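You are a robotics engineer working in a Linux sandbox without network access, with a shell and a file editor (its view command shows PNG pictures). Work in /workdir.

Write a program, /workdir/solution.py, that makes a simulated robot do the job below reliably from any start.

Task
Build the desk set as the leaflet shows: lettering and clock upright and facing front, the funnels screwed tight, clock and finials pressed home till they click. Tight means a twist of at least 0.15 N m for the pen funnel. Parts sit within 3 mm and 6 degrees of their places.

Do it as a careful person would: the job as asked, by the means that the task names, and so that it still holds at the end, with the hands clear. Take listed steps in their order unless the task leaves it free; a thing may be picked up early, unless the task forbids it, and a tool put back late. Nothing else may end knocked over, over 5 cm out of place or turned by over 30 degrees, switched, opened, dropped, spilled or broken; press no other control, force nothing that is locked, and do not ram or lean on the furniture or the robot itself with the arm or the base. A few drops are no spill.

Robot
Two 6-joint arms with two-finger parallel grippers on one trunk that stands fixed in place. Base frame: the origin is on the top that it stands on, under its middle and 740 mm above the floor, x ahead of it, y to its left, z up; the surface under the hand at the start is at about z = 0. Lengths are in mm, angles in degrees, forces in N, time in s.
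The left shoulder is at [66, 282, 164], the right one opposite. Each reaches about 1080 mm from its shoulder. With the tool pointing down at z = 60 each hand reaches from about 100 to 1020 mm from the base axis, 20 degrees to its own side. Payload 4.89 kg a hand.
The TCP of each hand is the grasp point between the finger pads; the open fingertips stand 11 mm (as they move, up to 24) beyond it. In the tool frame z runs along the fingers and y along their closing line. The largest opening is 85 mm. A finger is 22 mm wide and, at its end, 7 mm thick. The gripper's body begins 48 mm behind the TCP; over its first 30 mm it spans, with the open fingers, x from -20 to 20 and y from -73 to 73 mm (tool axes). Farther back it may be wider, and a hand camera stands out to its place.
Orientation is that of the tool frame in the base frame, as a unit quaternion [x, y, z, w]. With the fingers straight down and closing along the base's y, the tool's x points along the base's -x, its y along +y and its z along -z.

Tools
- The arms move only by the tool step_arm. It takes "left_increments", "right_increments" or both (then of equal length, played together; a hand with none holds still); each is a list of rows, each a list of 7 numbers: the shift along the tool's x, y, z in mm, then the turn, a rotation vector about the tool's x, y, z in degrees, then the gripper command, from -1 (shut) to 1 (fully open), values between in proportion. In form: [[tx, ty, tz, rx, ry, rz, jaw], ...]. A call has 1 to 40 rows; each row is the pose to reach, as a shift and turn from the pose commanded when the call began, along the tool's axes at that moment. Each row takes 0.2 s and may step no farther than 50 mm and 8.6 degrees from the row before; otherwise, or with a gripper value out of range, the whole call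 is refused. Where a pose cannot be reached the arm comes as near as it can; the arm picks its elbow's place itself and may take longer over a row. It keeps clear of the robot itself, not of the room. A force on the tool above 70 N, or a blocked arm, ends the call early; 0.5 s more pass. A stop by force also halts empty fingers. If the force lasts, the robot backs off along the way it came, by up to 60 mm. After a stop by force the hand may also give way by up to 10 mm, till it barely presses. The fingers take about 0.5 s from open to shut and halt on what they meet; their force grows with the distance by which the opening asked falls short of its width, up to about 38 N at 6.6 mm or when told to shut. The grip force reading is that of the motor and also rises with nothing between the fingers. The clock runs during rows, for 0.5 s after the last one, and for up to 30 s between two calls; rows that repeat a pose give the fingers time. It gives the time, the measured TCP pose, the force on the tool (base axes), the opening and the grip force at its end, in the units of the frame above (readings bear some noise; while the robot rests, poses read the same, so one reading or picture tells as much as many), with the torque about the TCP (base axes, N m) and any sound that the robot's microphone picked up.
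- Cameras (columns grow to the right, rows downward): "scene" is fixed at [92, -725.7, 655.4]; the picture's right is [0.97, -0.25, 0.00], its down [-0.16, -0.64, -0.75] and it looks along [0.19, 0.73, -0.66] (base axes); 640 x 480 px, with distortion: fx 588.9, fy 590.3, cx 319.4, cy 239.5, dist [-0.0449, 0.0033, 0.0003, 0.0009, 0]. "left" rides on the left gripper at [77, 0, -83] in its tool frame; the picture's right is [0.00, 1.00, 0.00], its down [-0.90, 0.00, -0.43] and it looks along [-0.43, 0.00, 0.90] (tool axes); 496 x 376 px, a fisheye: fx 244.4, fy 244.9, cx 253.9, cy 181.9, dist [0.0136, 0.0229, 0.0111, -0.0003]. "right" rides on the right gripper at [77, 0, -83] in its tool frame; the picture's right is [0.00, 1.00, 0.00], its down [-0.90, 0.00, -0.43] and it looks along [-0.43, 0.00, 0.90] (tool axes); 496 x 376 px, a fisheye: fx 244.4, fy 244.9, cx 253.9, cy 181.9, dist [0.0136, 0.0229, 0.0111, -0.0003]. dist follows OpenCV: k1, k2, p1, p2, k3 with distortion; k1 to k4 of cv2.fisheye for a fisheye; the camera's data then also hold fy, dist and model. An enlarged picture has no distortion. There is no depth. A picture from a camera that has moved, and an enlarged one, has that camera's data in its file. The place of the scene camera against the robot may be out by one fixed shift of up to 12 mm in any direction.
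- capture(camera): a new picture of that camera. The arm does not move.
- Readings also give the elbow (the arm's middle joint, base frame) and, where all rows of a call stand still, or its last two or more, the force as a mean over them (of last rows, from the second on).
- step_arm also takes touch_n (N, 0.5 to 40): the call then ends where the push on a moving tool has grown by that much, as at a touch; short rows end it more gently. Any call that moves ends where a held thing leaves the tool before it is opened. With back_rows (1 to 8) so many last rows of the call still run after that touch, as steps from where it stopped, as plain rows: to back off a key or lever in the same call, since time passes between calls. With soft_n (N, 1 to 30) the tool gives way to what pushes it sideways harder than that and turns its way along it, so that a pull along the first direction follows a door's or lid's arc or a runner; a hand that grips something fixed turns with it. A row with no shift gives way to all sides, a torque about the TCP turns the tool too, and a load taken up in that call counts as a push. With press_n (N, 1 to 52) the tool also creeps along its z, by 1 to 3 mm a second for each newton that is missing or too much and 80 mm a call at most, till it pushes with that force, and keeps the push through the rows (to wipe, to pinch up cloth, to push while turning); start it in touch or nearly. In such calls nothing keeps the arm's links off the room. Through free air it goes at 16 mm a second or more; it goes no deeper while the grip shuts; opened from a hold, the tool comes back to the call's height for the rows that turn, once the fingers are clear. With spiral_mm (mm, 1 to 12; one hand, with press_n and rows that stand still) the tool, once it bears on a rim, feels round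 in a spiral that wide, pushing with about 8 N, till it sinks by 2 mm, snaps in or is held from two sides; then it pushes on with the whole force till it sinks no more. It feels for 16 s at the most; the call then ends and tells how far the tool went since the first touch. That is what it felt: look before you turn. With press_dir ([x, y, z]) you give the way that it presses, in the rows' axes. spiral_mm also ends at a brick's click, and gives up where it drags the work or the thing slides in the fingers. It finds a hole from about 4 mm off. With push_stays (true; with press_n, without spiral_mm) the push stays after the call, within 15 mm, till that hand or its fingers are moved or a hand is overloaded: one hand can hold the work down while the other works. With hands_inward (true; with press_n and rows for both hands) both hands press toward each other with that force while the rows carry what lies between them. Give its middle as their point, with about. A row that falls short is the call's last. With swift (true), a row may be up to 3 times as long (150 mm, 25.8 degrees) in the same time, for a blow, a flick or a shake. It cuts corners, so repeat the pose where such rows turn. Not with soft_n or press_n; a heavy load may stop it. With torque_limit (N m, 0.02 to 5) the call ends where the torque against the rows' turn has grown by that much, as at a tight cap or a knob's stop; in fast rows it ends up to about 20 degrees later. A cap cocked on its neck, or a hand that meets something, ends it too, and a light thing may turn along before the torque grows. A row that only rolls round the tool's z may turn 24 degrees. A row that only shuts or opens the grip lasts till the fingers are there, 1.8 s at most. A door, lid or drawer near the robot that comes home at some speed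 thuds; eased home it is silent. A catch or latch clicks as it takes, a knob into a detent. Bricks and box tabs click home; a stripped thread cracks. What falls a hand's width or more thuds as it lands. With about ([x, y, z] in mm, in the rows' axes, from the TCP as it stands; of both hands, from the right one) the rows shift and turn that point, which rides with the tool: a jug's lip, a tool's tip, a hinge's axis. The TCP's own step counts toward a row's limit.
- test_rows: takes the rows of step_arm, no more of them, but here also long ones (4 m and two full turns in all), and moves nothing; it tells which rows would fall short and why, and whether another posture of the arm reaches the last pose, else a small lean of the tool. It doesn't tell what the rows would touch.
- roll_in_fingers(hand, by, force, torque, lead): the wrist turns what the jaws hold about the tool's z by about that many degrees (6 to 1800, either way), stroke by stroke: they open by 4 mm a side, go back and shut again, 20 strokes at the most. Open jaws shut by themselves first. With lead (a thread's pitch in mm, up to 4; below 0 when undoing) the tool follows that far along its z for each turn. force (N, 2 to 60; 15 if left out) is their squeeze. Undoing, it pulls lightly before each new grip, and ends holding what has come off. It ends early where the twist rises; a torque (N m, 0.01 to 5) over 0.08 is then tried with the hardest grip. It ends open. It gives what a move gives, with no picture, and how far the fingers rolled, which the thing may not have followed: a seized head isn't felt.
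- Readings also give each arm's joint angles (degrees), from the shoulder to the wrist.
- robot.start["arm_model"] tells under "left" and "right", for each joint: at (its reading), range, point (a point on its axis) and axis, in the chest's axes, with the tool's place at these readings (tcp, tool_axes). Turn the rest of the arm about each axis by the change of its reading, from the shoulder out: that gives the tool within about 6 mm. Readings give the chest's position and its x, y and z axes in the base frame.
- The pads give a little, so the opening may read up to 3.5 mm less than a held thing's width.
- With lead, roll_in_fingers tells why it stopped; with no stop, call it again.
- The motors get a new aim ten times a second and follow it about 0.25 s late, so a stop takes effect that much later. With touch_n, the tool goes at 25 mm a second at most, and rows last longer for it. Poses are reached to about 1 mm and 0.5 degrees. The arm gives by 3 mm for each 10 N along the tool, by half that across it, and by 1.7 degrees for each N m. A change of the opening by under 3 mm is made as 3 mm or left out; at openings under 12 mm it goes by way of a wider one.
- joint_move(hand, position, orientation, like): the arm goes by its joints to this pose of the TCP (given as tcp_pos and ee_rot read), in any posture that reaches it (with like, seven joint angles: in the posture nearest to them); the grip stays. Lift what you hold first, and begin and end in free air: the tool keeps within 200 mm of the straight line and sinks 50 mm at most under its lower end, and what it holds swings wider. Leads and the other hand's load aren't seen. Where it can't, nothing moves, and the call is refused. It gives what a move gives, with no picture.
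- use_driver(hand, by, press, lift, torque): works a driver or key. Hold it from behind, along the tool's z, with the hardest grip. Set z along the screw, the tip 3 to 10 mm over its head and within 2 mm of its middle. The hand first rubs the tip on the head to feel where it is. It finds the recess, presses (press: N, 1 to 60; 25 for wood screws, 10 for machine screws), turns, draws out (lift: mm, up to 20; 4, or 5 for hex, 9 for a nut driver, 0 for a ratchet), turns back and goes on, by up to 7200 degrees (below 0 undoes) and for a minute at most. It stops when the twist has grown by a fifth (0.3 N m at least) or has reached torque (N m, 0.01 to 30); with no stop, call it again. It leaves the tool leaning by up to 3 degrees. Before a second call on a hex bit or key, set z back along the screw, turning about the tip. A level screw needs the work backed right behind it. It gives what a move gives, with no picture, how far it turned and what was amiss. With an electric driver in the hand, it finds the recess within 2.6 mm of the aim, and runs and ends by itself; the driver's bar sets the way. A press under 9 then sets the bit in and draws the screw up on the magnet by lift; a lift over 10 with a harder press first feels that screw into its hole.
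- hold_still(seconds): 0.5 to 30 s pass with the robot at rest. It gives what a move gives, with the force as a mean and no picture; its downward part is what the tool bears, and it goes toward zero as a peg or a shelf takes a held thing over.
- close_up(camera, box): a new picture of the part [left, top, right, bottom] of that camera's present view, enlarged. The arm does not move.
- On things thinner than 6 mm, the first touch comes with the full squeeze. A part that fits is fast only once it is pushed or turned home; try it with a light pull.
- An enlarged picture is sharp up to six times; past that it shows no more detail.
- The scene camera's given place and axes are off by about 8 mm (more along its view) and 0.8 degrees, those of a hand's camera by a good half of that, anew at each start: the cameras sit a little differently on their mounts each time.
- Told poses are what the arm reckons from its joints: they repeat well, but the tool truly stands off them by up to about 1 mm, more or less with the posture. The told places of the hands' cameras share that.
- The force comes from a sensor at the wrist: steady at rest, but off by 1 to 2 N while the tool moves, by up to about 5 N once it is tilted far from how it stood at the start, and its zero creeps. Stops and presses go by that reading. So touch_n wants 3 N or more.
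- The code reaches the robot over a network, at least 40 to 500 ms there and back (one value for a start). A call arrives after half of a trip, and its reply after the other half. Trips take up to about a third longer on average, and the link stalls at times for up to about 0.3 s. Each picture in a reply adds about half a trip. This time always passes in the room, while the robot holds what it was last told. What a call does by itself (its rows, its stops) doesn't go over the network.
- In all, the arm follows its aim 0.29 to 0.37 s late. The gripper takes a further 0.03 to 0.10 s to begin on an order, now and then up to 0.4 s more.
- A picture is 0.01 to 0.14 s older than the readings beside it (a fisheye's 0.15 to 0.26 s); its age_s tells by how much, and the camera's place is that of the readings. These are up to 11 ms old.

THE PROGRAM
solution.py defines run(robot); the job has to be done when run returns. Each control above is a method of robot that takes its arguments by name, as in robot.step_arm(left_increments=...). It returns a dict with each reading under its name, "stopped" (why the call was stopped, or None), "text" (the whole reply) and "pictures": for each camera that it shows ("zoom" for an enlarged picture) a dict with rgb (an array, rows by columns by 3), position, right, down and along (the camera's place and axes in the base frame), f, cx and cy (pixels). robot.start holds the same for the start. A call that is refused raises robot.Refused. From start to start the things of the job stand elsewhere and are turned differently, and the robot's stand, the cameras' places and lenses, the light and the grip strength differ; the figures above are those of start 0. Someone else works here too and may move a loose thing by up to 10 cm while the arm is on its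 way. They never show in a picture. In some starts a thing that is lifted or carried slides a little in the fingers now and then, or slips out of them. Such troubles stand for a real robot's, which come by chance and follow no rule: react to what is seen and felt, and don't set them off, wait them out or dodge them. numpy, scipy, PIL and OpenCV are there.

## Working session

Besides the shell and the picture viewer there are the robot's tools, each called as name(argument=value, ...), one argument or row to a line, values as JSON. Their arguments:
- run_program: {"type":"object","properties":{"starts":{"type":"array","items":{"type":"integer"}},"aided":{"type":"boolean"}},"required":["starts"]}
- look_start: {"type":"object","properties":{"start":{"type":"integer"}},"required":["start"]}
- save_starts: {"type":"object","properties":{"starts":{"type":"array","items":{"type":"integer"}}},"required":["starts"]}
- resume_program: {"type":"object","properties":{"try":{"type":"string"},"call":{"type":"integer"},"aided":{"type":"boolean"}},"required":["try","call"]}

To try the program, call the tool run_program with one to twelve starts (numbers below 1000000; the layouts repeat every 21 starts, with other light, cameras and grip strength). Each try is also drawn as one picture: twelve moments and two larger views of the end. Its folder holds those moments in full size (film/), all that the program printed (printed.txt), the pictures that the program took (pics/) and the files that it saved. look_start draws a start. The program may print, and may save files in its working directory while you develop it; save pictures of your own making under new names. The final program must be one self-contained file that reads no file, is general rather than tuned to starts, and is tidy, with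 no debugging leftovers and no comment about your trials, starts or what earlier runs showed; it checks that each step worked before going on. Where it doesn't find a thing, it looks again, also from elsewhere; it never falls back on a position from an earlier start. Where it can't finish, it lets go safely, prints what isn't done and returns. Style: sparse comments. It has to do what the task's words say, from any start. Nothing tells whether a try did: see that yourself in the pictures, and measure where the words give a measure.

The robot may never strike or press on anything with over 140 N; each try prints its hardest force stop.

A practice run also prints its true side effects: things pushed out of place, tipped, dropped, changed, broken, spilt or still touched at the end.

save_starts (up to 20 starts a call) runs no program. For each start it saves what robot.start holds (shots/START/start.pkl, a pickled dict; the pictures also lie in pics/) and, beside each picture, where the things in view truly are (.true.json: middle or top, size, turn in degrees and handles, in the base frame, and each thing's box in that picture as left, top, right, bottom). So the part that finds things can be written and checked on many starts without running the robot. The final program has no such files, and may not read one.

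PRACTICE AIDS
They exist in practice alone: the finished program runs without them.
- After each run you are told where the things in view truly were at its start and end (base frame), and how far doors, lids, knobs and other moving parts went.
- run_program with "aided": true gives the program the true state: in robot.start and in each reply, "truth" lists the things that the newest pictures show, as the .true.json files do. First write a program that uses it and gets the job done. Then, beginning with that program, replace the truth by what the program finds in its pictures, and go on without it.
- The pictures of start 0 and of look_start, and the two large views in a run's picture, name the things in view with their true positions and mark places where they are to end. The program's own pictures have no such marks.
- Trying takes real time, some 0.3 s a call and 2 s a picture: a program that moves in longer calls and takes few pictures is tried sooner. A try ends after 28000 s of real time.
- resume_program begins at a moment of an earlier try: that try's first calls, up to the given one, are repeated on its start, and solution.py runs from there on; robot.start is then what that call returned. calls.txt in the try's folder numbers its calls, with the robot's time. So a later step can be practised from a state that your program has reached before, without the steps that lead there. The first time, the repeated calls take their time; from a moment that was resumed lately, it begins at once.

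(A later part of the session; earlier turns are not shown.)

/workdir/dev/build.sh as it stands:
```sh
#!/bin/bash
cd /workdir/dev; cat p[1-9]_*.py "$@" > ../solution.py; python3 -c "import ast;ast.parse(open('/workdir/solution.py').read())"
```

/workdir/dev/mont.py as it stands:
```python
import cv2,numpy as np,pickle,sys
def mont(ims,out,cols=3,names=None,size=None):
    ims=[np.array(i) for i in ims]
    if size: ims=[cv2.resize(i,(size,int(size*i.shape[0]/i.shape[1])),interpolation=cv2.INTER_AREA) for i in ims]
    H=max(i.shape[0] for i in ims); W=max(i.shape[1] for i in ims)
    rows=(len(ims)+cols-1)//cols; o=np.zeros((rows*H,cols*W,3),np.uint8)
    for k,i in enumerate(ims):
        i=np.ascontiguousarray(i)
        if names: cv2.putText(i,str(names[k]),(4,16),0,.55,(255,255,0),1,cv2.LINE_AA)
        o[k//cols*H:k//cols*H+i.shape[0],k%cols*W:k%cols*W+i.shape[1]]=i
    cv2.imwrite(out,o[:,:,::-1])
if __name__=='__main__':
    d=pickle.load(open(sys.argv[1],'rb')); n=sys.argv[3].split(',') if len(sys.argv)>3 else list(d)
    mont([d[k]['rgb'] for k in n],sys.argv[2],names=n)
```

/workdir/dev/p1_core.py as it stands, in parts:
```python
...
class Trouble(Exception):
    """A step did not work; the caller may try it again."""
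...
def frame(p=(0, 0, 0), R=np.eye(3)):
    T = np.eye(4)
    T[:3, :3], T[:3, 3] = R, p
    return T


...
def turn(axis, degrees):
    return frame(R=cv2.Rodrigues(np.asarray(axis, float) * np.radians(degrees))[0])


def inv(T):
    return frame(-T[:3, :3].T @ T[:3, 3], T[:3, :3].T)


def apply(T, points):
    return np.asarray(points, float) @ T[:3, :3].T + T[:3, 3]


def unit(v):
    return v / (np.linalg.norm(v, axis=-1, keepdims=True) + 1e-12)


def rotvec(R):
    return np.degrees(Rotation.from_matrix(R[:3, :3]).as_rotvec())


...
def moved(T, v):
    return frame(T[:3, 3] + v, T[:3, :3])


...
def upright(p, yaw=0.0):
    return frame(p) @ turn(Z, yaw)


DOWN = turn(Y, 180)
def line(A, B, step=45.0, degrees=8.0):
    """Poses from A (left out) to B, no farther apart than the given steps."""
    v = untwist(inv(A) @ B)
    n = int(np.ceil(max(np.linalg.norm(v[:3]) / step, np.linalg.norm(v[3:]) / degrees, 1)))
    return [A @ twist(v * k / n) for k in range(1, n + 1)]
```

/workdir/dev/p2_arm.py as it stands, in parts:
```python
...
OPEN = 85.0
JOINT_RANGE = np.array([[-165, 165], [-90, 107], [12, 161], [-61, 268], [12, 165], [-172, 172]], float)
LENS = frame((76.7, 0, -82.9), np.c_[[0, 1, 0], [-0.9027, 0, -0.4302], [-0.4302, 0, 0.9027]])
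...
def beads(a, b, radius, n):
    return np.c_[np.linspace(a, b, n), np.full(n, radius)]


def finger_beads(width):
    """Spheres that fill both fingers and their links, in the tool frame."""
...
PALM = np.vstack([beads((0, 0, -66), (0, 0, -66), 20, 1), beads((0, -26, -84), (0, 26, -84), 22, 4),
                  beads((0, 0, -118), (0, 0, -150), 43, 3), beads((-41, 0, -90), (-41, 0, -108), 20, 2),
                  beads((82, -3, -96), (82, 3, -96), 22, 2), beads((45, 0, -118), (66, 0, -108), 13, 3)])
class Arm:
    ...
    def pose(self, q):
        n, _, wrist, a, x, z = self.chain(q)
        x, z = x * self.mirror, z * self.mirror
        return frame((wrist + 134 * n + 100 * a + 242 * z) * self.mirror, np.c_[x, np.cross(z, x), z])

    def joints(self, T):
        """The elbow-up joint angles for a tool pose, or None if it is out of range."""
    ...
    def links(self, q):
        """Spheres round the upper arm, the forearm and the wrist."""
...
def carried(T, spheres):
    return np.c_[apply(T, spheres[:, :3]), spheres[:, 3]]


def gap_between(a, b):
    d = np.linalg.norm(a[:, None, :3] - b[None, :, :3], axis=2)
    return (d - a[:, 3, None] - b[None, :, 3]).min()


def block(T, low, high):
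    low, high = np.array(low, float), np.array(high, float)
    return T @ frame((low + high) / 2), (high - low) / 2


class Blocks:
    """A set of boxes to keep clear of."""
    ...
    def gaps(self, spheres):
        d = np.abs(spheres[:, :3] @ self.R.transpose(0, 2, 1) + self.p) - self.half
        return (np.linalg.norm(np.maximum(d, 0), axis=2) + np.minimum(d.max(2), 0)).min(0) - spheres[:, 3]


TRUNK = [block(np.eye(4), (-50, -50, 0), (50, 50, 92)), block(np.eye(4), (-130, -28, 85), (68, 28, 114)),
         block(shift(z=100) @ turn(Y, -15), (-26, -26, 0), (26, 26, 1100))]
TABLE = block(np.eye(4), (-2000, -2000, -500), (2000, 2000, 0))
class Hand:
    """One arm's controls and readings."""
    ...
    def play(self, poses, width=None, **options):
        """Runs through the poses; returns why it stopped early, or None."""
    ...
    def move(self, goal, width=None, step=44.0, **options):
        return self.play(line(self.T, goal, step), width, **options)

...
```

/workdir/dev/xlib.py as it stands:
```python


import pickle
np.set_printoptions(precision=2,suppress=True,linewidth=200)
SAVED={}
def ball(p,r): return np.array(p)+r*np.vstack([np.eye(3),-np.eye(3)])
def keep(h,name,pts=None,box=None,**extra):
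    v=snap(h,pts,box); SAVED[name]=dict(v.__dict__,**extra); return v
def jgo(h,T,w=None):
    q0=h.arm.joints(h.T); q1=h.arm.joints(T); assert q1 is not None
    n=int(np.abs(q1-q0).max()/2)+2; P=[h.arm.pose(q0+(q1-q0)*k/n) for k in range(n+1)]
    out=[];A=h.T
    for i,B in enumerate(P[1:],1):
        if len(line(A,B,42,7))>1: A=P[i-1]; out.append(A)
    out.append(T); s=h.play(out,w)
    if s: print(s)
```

```bash
cd /workdir
cat > dev/p5_space.py <<'E'


# ---------------------------------------------------------------- keeping clear

PARKS = [np.array([a, -38, 100, 62, 90, 0], float) for a in (-20, 20, 60, 95, -60)]
BODY_GAP, TRUNK_GAP, ARM_GAP = 24.0, 13.0, 26.0


class Space:
    """Judges poses of one hand against the room, the trunk and both arms."""

    def __init__(self, hand, blocks, others):
        self.hand, self.room, self.trunk = hand, Blocks(blocks), Blocks(TRUNK)
        self.others, self.fingers = others, {}

    def slack(self, T, width, load=None, pad=0.0, q=None):
        """The least spare distance at this pose; below zero the pose is not to be used."""
        q = self.hand.arm.joints(T) if q is None else q
        if q is None:
            return -99.0
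        if width not in self.fingers:
            self.fingers[width] = finger_beads(width)
        upper, fore, wrist = self.hand.arm.links(q)
        fingers, palm = carried(T, self.fingers[width]), carried(T, PALM)
        near = fingers if load is None else np.vstack([fingers, carried(T, load)])
        least = min(self.room.gaps(near).min() - 0.6 - pad,
                    self.room.gaps(np.vstack([palm, wrist, fore, upper[10:]])).min() - 7 - pad)
        if least < -15:
            return least
        gripper = np.vstack([palm, near[near[:, 3] > 5]])
        moving = np.vstack([gripper, wrist, fore, upper[6:]])
        return min(least, self.trunk.gaps(moving).min() - TRUNK_GAP,
                   gap_between(np.vstack([gripper, wrist]), upper) - BODY_GAP,
                   gap_between(gripper, fore) - BODY_GAP,
                   max(gap_between(moving, other) for other in self.others) - ARM_GAP)

    def swing(self, qa, qb):
        """Tool poses along a straight line in joint space."""
        arm = self.hand.arm
        coarse = [arm.pose(qa + (qb - qa) * k / 8) for k in range(9)]
        n = 8 * max(len(line(A, B, 5.0, 0.9)) for A, B in zip(coarse, coarse[1:])) // 8 + 1
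        return [arm.pose(qa + (qb - qa) * k / n) for k in range(1, n + 1)]

    def route(self, start, goal, width, load=None):
        """A clear way from start to goal as a list of poses, or None."""
        arm = self.hand.arm
        floor = min(0.0, self.slack(start, width, load, 12), self.slack(goal, width, load, 12)) - 1.0

        def clear(poses, bar):
            fine = [P for A, B in zip(poses, poses[1:]) for P in line(A, B, 22.0, 5.0)]
            return all(self.slack(P, width, load, 12) >= bar for P in fine[::-1])

        def attempt(height, vias):
            A, B = (moved(T, Z * max(0, height - T[2, 3])) for T in (start, goal))
            stops = [arm.joints(A), *vias, arm.joints(B)]
            if any(q is None for q in stops):
                return None
            across = [A] + [P for qa, qb in zip(stops, stops[1:]) for P in self.swing(qa, qb)]
            far = np.linalg.norm(A[:3, 3] - B[:3, 3]) > 60 or np.linalg.norm(rotvec(inv(A) @ B)) > 20
            if clear([start, A], floor) and clear([B, goal], floor) and clear(across, max(floor, -6) if far else floor):
                rise = line(start, A) + [A] if A[2, 3] > start[2, 3] else []
                return rise + across[1:] + ([B] + line(B, goal) if B[2, 3] > goal[2, 3] else [])
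            return None

        heights = [0] + [h for h in (130, 180, 240, 300, 370) if h > min(start[2, 3], goal[2, 3])]
        ends = [arm.joints(start), arm.joints(goal)]
        if ends[0] is None or ends[1] is None:
            return None
        draw = np.random.default_rng(0)
        tries = [(h, []) for h in heights]
        for k in range(120):
            middle = (ends[0] + ends[1]) / 2 + draw.normal(0, [22, 16, 18, 22, 12, 40])
            tries.append((draw.choice(heights), [np.clip(middle, JOINT_RANGE[:, 0] + 3, JOINT_RANGE[:, 1] - 3)]))
        return next((way for way in itertools.starmap(attempt, tries) if way), None)


def arm_beads(hand, q):
    gripper = np.vstack([PALM, finger_beads(OPEN)[::6]])
    return np.vstack(hand.arm.links(q) + [carried(hand.arm.pose(q), gripper)])


class Cell:
    """Both hands and what is known to stand round them."""

    def __init__(self, robot):
        self.robot = robot
        self.hands = [Hand(robot, 'left'), Hand(robot, 'right')]
        self.things = []
        self.fixed = [block(np.eye(4), (-300, -900, 0), (430, 900, 160)), block(np.eye(4), (430, -900, 0), (900, 900, 270))]

    def other(self, hand):
        return self.hands[hand is self.hands[0]]

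    def space(self, hand, without=(), others=None):
        """With others left out, the idle arm may take whichever parking pose suits."""
        skip = list(without) + [h.held.thing for h in self.hands if h.held]
        blocks = [TABLE] + self.fixed + [b for t in self.things if t not in skip for b in t.blocks()]
        idle = self.other(hand)
        return Space(hand, blocks, [arm_beads(idle, q) for q in (PARKS if others is None else others)])

    def drive(self, hand, goal, width=None):
        """Takes the hand to the goal while the other one stays; False if no way is found."""
        load = hand.held.beads() if hand.held else None
        span = hand.held.width if hand.held else hand.asked if width is None else width
        way = self.space(hand, others=[self.other(hand).q]).route(hand.T, goal, span, load)
        if way is None:
            return False
        why = hand.play(way, width)
        if why:
            raise Trouble(f'the {hand.name} hand was stopped on its way: {why}')
        return True

    def travel(self, hand, goal, width=None, then=()):
        """Takes the hand to the goal, first parking the other arm clear of it and of the poses that follow."""
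        idle = self.other(hand)
        poses = [hand.arm.joints(T) for T in (goal, *then)]
        if any(q is None for q in poses):
            raise Trouble('a pose is out of reach')
        mine = np.vstack([arm_beads(hand, q) for q in poses])

        def room(q):
            return min(gap_between(mine, arm_beads(idle, q)), 70)

        parked = idle.T[2, 3] > 400
        if parked and room(idle.q) > 50 and self.drive(hand, goal, width):
            return
        for again in (False, True):
            for q in sorted(PARKS, key=room, reverse=True):
                if room(q) > ARM_GAP - 5 and self.drive(idle, idle.arm.pose(q)) and self.drive(hand, goal, width):
                    return
            if not again:
                any(self.drive(hand, hand.arm.pose(q)) for q in PARKS[:2])
        raise Trouble(f'no clear way for the {hand.name} hand')
E
cat > dev/x6.py <<'E'
TILES=[(20,15,220,215),(153,15,353,215),(285,15,485,215)]
def run(robot):
    c=Cell(robot); L,R=c.hands
    truth={}
    def tr(r):
        for t in r.get('truth',{}).get('things',[]) if isinstance(r.get('truth'),dict) else r.get('truth',[]): truth[t['name'],tuple(t['centre'])]=t
    tr(robot.start)
    for h in c.hands: h.move(moved(h.T,Z*max(0,340-h.T[2,3])))
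    for h,s in ((L,1),(R,-1)):
        for i,(p,yaw,tilt) in enumerate([((440,s*260,340),0,0),((330,s*40,340),0,0),((190,s*150,340),0,10)]):
            c.travel(h,upright(p,yaw)@turn(Y,tilt)@DOWN)
            for j,b in enumerate(TILES): keep(h,f's{h.name[0]}{i}{j}',box=b,arms=[x.q for x in c.hands])
    B=[t for t in truth.values() if t['name']=='marble base'][0]; B=upright(B['centre'],B['yaw']); B[2,3]=24
    for h in c.hands:
        sp=c.space(h); k=0
        q1=h.arm.joints(upright(B[:3,3]+[40,0,200])@DOWN)[0]*h.arm.mirror[1]
        for yaw,tilt,z,off in [(-130,0,200,0),(-45,0,200,60),(45,0,200,-60),(130,0,200,0),(0,20,200,0),(0,-15,200,0)]:
            Rm=turn(Z,q1+yaw)@turn(Y,tilt)@DOWN
            d=Rm[:3,:3]@unit(np.array([-.15,off/250,1])); cam=B[:3,3]-d*(z+83-24)/-d[2]
            T=frame(cam-Rm[:3,:3]@LENS[:3,3],Rm[:3,:3])
            if sp.slack(T,OPEN)<0: print('skip',h.name,yaw,tilt,sp.slack(T,OPEN)); continue
            c.travel(h,T); keep(h,f'c{h.name[0]}{k}',apply(B,[[-62,-45,0],[62,-45,0],[-62,48,0],[62,48,0]])); k+=1
            if k in (1,3): keep(h,f'w{h.name[0]}{k}',apply(B,[[-125,-62,0],[125,-62,0],[-125,62,0],[125,62,0]]))
    pickle.dump(SAVED,open('x.pkl','wb'))
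E
sed -i 's/keep(h,name,pts=None/keep(h,name,pts=None/' dev/xlib.py; dev/build.sh xlib.py x6.py
```

```text
(no output)
```

run_program(
  starts=[3],
  aided=true,
)

```text
start 3: the program crashed; ended at 2 s after 2 calls; force stops 0; side effects: none; picture: runs/010_start3/film.png
truly, at the start (base frame, mm): marble base middle [135.0, -31.0, 20.0], turned 86.0 degrees; brass rosette middle [448.0, -121.0, 5.0], turned 38.0 degrees; desk pen middle [350.0, 237.0, 81.0], turned -98.0 degrees; slotted pillar middle [202.0, 260.0, 51.0], turned -98.0 degrees; brass rosette middle [265.0, -367.0, 5.0], turned 14.0 degrees; desk pen middle [344.0, 183.0, 81.0], turned -98.0 degrees; slotted pillar middle [194.0, 204.0, 51.0], turned 172.0 degrees; engraved sign middle [272.0, 222.0, 41.0], turned -98.0 degrees; clock case middle [271.0, 67.0, 11.0], turned 5.0 degrees; pen funnel middle [384.0, -207.0, 42.0], turned -90.0 degrees; ball finial middle [259.0, -210.0, 19.0], turned 22.0 degrees; pen funnel middle [384.0, -263.0, 42.0], turned -90.0 degrees; ball finial middle [244.0, -263.0, 25.0], turned -90.0 degrees; clock insert middle [386.0, 68.0, 9.0], turned 61.0 degrees; desk set leaflet middle [614.0, 36.0, 133.0], turned -93.0 degrees; trim board middle [314.0, -235.0, 11.0], turned -90.0 degrees
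truly, at the end (base frame, mm): marble base middle [135.0, -31.0, 20.0], turned 86.0 degrees; brass rosette middle [448.0, -121.0, 5.0], turned 38.0 degrees; desk pen middle [350.0, 237.0, 81.0], turned -98.0 degrees; slotted pillar middle [202.0, 260.0, 51.0], turned -98.0 degrees; brass rosette middle [265.0, -367.0, 5.0], turned 14.0 degrees; desk pen middle [344.0, 183.0, 81.0], turned -98.0 degrees; slotted pillar middle [194.0, 204.0, 51.0], turned 172.0 degrees; engraved sign middle [272.0, 222.0, 41.0], turned -98.0 degrees; clock case middle [271.0, 67.0, 11.0], turned 5.0 degrees; pen funnel middle [384.0, -207.0, 42.0], turned -90.0 degrees; ball finial middle [259.0, -210.0, 19.0], turned 22.0 degrees; pen funnel middle [384.0, -263.0, 42.0], turned -90.0 degrees; ball finial middle [244.0, -263.0, 25.0], turned -90.0 degrees; clock insert middle [386.0, 68.0, 9.0], turned 61.0 degrees; desk set leaflet middle [614.0, 36.0, 133.0], turned -93.0 degrees; trim board middle [314.0, -235.0, 11.0], turned -90.0 degrees
Traceback (most recent call last):
  File "solution.py", line 479, in run
    c.travel(h,upright(p,yaw)@turn(Y,tilt)@DOWN)
    ~~~~~~~~^^^^^^^^^^^^^^^^^^^^^^^^^^^^^^^^^^^^
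  File "solution.py", line 452, in travel
    raise Trouble(f'no clear way for the {hand.name} hand')
<run_path>.Trouble: no clear way for the left hand
```

```bash
cd /workdir; D=$(ls -d runs/* | tail -1); python3 - $D <<'E'
import sys,pickle; sys.path.insert(0,'dev')
from mont import mont
d=pickle.load(open(sys.argv[1]+'/x.pkl','rb'))
mont([d[k]['rgb'] for k in d],'pics/a.png',6,list(d),size=280)
E
```

```text
Traceback (most recent call last):
  File "<stdin>", line 3, in <module>
FileNotFoundError: [Errno 2] No such file or directory: 'runs/010_start3/x.pkl'
```

View /workdir/pics/a.png

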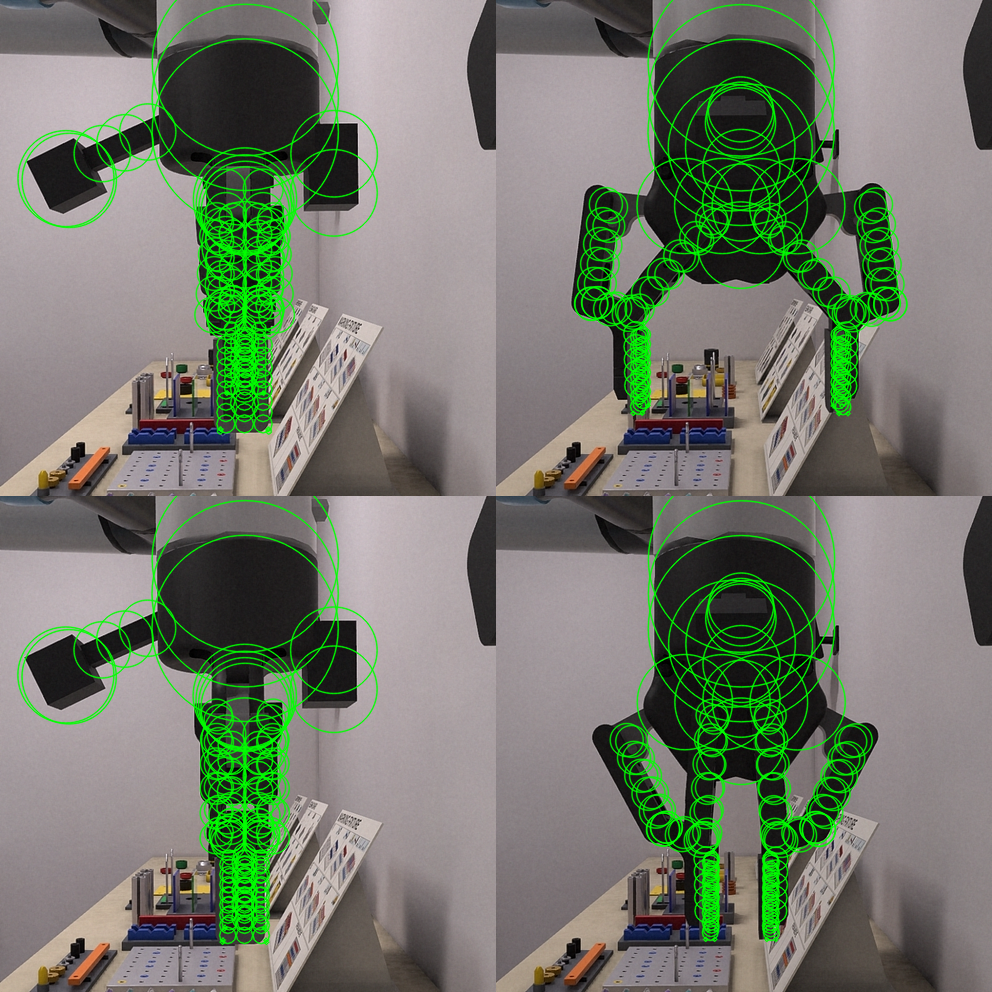

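```bash
cd /workdir && ls -la . dev runs shots | head -120
```

```text
.:
total 60
drwxr-xr-x  7 agent agent  4096 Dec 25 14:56 .
drwxr-xr-x 22 root  root   4096 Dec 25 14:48 ..
drwxr-xr-x  2 agent agent  4096 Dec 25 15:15 dev
drwxr-xr-x  2 agent agent  4096 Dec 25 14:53 pics
drwxr-xr-x 11 agent agent  4096 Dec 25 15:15 runs
drwxr-xr-x 22 agent agent  4096 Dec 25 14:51 shots
-rw-r--r--  1 agent agent 20803 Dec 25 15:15 solution.py
drwxr-xr-x  3 agent agent  4096 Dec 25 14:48 start0
-rw-r--r--  1 agent agent   511 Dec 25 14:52 tab.py

dev:
total 80
drwxr-xr-x 2 agent agent 4096 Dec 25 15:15 .
drwxr-xr-x 7 agent agent 4096 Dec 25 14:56 ..
-rw-r--r-- 1 agent agent 1051 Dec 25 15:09 an4.py
-rw-r--r-- 1 agent agent  592 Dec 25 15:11 an5.py
-rwxr-xr-x 1 agent agent  139 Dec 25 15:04 build.sh
-rw-r--r-- 1 agent agent  807 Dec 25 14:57 mont.py
-rw-r--r-- 1 agent agent 1265 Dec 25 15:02 ov.py
-rw-r--r-- 1 agent agent 2065 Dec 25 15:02 p1_core.py
-rw-r--r-- 1 agent agent 7812 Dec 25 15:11 p2_arm.py
-rw-r--r-- 1 agent agent 2219 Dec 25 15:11 p3_view.py
-rw-r--r-- 1 agent agent 6521 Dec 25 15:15 p5_space.py
-rw-r--r-- 1 agent agent 3755 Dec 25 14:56 x1.py
-rw-r--r-- 1 agent agent 2337 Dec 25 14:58 x2.py
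-rw-r--r-- 1 agent agent 2402 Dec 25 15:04 x3.py
-rw-r--r-- 1 agent agent  467 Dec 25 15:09 x4.py
-rw-r--r-- 1 agent agent 1248 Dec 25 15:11 x5.py
-rw-r--r-- 1 agent agent 1576 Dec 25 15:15 x6.py
-rw-r--r-- 1 agent agent  610 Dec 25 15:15 xlib.py

runs:
total 44
drwxr-xr-x 11 agent agent 4096 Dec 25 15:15 .
drwxr-xr-x  7 agent agent 4096 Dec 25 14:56 ..
drwxr-xr-x  3 agent agent 4096 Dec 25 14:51 002_start1
drwxr-xr-x  4 agent agent 4096 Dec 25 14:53 003_start3
drwxr-xr-x  4 agent agent 4096 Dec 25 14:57 004_start3
drwxr-xr-x  4 agent agent 4096 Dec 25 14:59 005_start3
drwxr-xr-x  4 agent agent 4096 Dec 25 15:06 006_start3
drwxr-xr-x  4 agent agent 4096 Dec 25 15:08 007_start3
drwxr-xr-x  4 agent agent 4096 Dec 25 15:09 008_start3
drwxr-xr-x  4 agent agent 4096 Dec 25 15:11 009_start3
drwxr-xr-x  4 agent agent 4096 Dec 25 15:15 010_start3

shots:
total 88
drwxr-xr-x 22 agent agent 4096 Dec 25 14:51 .
drwxr-xr-x  7 agent agent 4096 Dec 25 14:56 ..
drwxr-xr-x  3 agent agent 4096 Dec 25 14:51 0
drwxr-xr-x  3 agent agent 4096 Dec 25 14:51 1
drwxr-xr-x  3 agent agent 4096 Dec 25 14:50 10
drwxr-xr-x  3 agent agent 4096 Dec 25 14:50 11
drwxr-xr-x  3 agent agent 4096 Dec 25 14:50 12
drwxr-xr-x  3 agent agent 4096 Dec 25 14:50 13
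drwxr-xr-x  3 agent agent 4096 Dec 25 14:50 14
drwxr-xr-x  3 agent agent 4096 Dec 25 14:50 15
drwxr-xr-x  3 agent agent 4096 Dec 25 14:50 16
drwxr-xr-x  3 agent agent 4096 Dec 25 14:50 17
drwxr-xr-x  3 agent agent 4096 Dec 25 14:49 18
drwxr-xr-x  3 agent agent 4096 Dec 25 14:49 19
drwxr-xr-x  3 agent agent 4096 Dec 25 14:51 2
drwxr-xr-x  3 agent agent 4096 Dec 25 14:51 3
drwxr-xr-x  3 agent agent 4096 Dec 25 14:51 4
drwxr-xr-x  3 agent agent 4096 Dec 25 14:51 5
drwxr-xr-x  3 agent agent 4096 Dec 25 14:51 6
drwxr-xr-x  3 agent agent 4096 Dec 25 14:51 7
drwxr-xr-x  3 agent agent 4096 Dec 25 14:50 8
drwxr-xr-x  3 agent agent 4096 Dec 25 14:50 9
```

```bash
cd /workdir && cat dev/p1_core.py dev/p2_arm.py
```

```text
"""Builds the desk set in the leaflet's order with two arms, guided by the hand cameras."""
import itertools

import cv2
import numpy as np
from scipy.ndimage import gaussian_filter1d, map_coordinates
from scipy.optimize import least_squares
from scipy.spatial.transform import Rotation

X, Y, Z = np.eye(3)


class Trouble(Exception):
    """A step did not work; the caller may try it again."""


# ---------------------------------------------------------------- frames

def frame(p=(0, 0, 0), R=np.eye(3)):
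    T = np.eye(4)
    T[:3, :3], T[:3, 3] = R, p
    return T


def shift(x=0.0, y=0.0, z=0.0):
    return frame((x, y, z))


def turn(axis, degrees):
    return frame(R=cv2.Rodrigues(np.asarray(axis, float) * np.radians(degrees))[0])


def inv(T):
    return frame(-T[:3, :3].T @ T[:3, 3], T[:3, :3].T)


def apply(T, points):
    return np.asarray(points, float) @ T[:3, :3].T + T[:3, 3]


def unit(v):
    return v / (np.linalg.norm(v, axis=-1, keepdims=True) + 1e-12)


def rotvec(R):
    return np.degrees(Rotation.from_matrix(R[:3, :3]).as_rotvec())


def twist(v):
    """The frame with shift v[:3] and rotation vector v[3:] (degrees)."""
    return frame(v[:3], turn(v[3:], 1)[:3, :3])


def untwist(T):
    return np.r_[T[:3, 3], rotvec(T)]


def moved(T, v):
    return frame(T[:3, 3] + v, T[:3, :3])


def yaw_of(T):
    return np.degrees(np.arctan2(T[1, 0], T[0, 0]))


def angle_between(a, b):
    return np.degrees(np.arccos(np.clip(unit(a) @ unit(b), -1, 1)))


def wrap(degrees, period=360):
    return (degrees + period / 2) % period - period / 2


def heading(degrees):
    return np.array([np.cos(np.radians(degrees)), np.sin(np.radians(degrees)), 0])


def upright(p, yaw=0.0):
    return frame(p) @ turn(Z, yaw)


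DOWN = turn(Y, 180)


def line(A, B, step=45.0, degrees=8.0):
    """Poses from A (left out) to B, no farther apart than the given steps."""
    v = untwist(inv(A) @ B)
    n = int(np.ceil(max(np.linalg.norm(v[:3]) / step, np.linalg.norm(v[3:]) / degrees, 1)))
    return [A @ twist(v * k / n) for k in range(1, n + 1)]


# ---------------------------------------------------------------- arm model

OPEN = 85.0
JOINT_RANGE = np.array([[-165, 165], [-90, 107], [12, 161], [-61, 268], [12, 165], [-172, 172]], float)
LENS = frame((76.7, 0, -82.9), np.c_[[0, 1, 0], [-0.9027, 0, -0.4302], [-0.4302, 0, 0.9027]])
LENS[:3, :3] = Rotation.from_matrix(LENS[:3, :3]).as_matrix()


def tip(width):
    """How far the fingertips stand beyond the TCP at this opening."""
    return np.sqrt(57.15 ** 2 - (width / 2 - 5.7) ** 2) - 32.7


def beads(a, b, radius, n):
    return np.c_[np.linspace(a, b, n), np.full(n, radius)]


def finger_beads(width):
    """Spheres that fill both fingers and their links, in the tool frame."""
    y, t = width / 2, tip(width)
    knuckle = np.array([0, y + 22.5 + 31 * (1 - width / OPEN) * (1 - 0.1 * width / OPEN) - 4, t - 95 + 6 * (1 - width / OPEN)])
    side = [beads((x, y + 3.6, t - 3.6), (x, y + 3.6, t - 35), 3.6, 8) for x in (-7.4, 0, 7.4)]
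    side += [beads((x, y + 1.5, t - 1), (x, y + 5.5, t - 1), 1.0, 2) for x in (-9.6, 9.6)]
    side += [beads((0, y + 5.5, t - 12), (0, y + 6, t - 36), 5.5, 5)]
    for x in (-7, 7):
        side += [beads((x, y + 8, t - 45), (x, y + 25, t - 50), 7.5, 3),
                 beads((x, y + 25, t - 50), knuckle + (x, 0, 0), 7.5, 6),
                 beads((x * 1.8, y + 6, t - 47), (x * 1.8, 13, -77), 7, 6)]
    side = np.vstack(side)
    return np.vstack([side, side * [1, -1, 1, 1]])


PALM = np.vstack([beads((0, 0, -66), (0, 0, -66), 20, 1), beads((0, -26, -84), (0, 26, -84), 22, 4),
                  beads((0, 0, -118), (0, 0, -150), 43, 3), beads((-41, 0, -90), (-41, 0, -108), 20, 2),
                  beads((82, -3, -96), (82, 3, -96), 22, 2), beads((45, 0, -118), (66, 0, -108), 13, 3)])


class Arm:
    """Kinematics of one arm; the left one is the right one's mirror image."""

    def __init__(self, foot):
        self.foot = np.array([foot[0], -abs(foot[1]), 164.0])
        self.mirror = np.array([1, -np.sign(foot[1]), 1.0])

    def chain(self, q):
        q1, q2, q3, q4, q5, q6 = np.radians(q)
        u, n = np.array([np.cos(q1), np.sin(q1), 0]), np.array([-np.sin(q1), np.cos(q1), 0])
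        elbow = self.foot + 425 * (np.sin(q2) * u + np.cos(q2) * Z)
        wrist = elbow + 392 * (np.sin(q2 + q3) * u + np.cos(q2 + q3) * Z)
        pitch = q2 + q3 - q4
        a = np.cos(pitch) * u - np.sin(pitch) * Z
        z = -np.sin(q5) * (np.cos(pitch) * Z + np.sin(pitch) * u) + np.cos(q5) * n
        x = -a * np.cos(q6) - np.cross(z, a) * np.sin(q6)
        return n, elbow, wrist, a, x, z

    def pose(self, q):
        n, _, wrist, a, x, z = self.chain(q)
        x, z = x * self.mirror, z * self.mirror
        return frame((wrist + 134 * n + 100 * a + 242 * z) * self.mirror, np.c_[x, np.cross(z, x), z])

    def joints(self, T):
        """The elbow-up joint angles for a tool pose, or None if it is out of range."""
        x, z = T[:3, 0] * self.mirror, T[:3, 2] * self.mirror
        w = T[:3, 3] * self.mirror - 242 * z - self.foot
        reach = np.hypot(w[0], w[1])
        if reach < 150:
            return None
        q1 = np.arctan2(w[1], w[0]) - np.arcsin(134 / reach)
        u, n = np.array([np.cos(q1), np.sin(q1), 0]), np.array([-np.sin(q1), np.cos(q1), 0])
        a = unit(np.cross(z, n))
        r, h = (w - 100 * a) @ u, (w - 100 * a)[2]
        bend = (r * r + h * h - 425 ** 2 - 392 ** 2) / (2 * 425 * 392)
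        if abs(bend) > 1:
            return None
        q3 = np.arccos(bend)
        q2 = np.arctan2(r, h) - np.arctan2(392 * np.sin(q3), 425 + 392 * bend)
        q = np.degrees([q1, q2, q3, q2 + q3 - np.arctan2(-a[2], a @ u), np.arccos(z @ n),
                        np.arctan2(-x @ np.cross(z, a), -x @ a)])
        q[0], q[3] = wrap(q[0]), wrap(q[3] - 103) + 103
        return q if np.all((q >= JOINT_RANGE[:, 0]) & (q <= JOINT_RANGE[:, 1])) else None

    def links(self, q):
        """Spheres round the upper arm, the forearm and the wrist."""
        n, elbow, wrist, a, _, z = self.chain(q)
        s, w = self.foot, wrist + 134 * n
        upper = np.vstack([beads(s - 160 * Z, s - 160 * Z, 77, 1), beads(s - 110 * Z, s + 10 * Z, 62, 4),
                           beads(s + 50 * n, s + 155 * n, 63, 4), beads(s + 138 * n, elbow + 138 * n, 53, 12)])
        fore = np.vstack([beads(elbow + 150 * n, elbow + 10 * n, 62, 4), beads(elbow + 7 * n, wrist + 7 * n, 44, 12)])
        hand = np.vstack([beads(wrist - 10 * n, w, 45, 5), beads(w - 25 * a, w + 100 * a, 45, 5),
                          beads(w + 100 * a - 25 * z, w + 100 * a + 90 * z, 44, 5)])
        return [b * np.r_[self.mirror, 1] for b in (upper, fore, hand)]


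def carried(T, spheres):
    return np.c_[apply(T, spheres[:, :3]), spheres[:, 3]]


def gap_between(a, b):
    d = np.linalg.norm(a[:, None, :3] - b[None, :, :3], axis=2)
    return (d - a[:, 3, None] - b[None, :, 3]).min()


def block(T, low, high):
    low, high = np.array(low, float), np.array(high, float)
    return T @ frame((low + high) / 2), (high - low) / 2


class Blocks:
    """A set of boxes to keep clear of."""

    def __init__(self, blocks):
        to_box = np.array([inv(T) for T, _ in blocks])
        self.R, self.p = to_box[:, :3, :3], to_box[:, None, :3, 3]
        self.half = np.array([h for _, h in blocks])[:, None]

    def gaps(self, spheres):
        d = np.abs(spheres[:, :3] @ self.R.transpose(0, 2, 1) + self.p) - self.half
        return (np.linalg.norm(np.maximum(d, 0), axis=2) + np.minimum(d.max(2), 0)).min(0) - spheres[:, 3]


TRUNK = [block(np.eye(4), (-50, -50, 0), (50, 50, 92)), block(np.eye(4), (-130, -28, 85), (68, 28, 114)),
         block(shift(z=100) @ turn(Y, -15), (-26, -26, 0), (26, 26, 1100))]
TABLE = block(np.eye(4), (-2000, -2000, -500), (2000, 2000, 0))


class Hand:
    """One arm's controls and readings."""

    def __init__(self, robot, name):
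        self.robot, self.name = robot, name
        self.arm = Arm(robot.start['arm_model'][name]['point'][0])
        self.optics = robot.start['pictures'][name]
        self.reply, self.sounds = robot.start, ''
        self.lens, self.mounts = LENS.copy(), []
        self.asked, self.held = OPEN, None

    def read(self, what):
        return np.array(self.reply[f'{self.name}_{what}'], float)

    @property
    def T(self):
        return frame(self.read('tcp_pos'), Rotation.from_quat(self.read('ee_rot')).as_matrix())

    @property
    def width(self):
        return float(self.read('gripper_width'))

    @property
    def q(self):
        return np.delete(self.read('joint angles'), 2)

    def rows(self, poses, width):
        jaw, here = float(np.clip(width / 42.5 - 1, -1, 1)), inv(self.T)
        return {f'{self.name}_increments': [[*map(float, untwist(here @ P)), jaw] for P in poses]}

    def note(self, reply):
        self.reply = reply
        self.sounds += ' '.join(str(v) for k, v in reply.items() if 'sound' in k or 'hear' in k)
        return reply['stopped'] or next((k for k in reply if 'out of reach' in k), None)

    def play(self, poses, width=None, **options):
        """Runs through the poses; returns why it stopped early, or None."""
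        self.asked = self.asked if width is None else width
        poses = list(poses)
        while poses:
            n, here = 1, inv(self.T)
            while n < min(40, len(poses)) and np.linalg.norm(rotvec(here @ poses[n])) < 150:
                n += 1
            why = self.note(self.robot.step_arm(**self.rows(poses[:n], self.asked), **options))
            if why:
                return why
            poses = poses[n:]
        return None

    def move(self, goal, width=None, step=44.0, **options):
        return self.play(line(self.T, goal, step), width, **options)

    def jaws(self, width):
        self.play([self.T] * 3, width)
        return self.width
```

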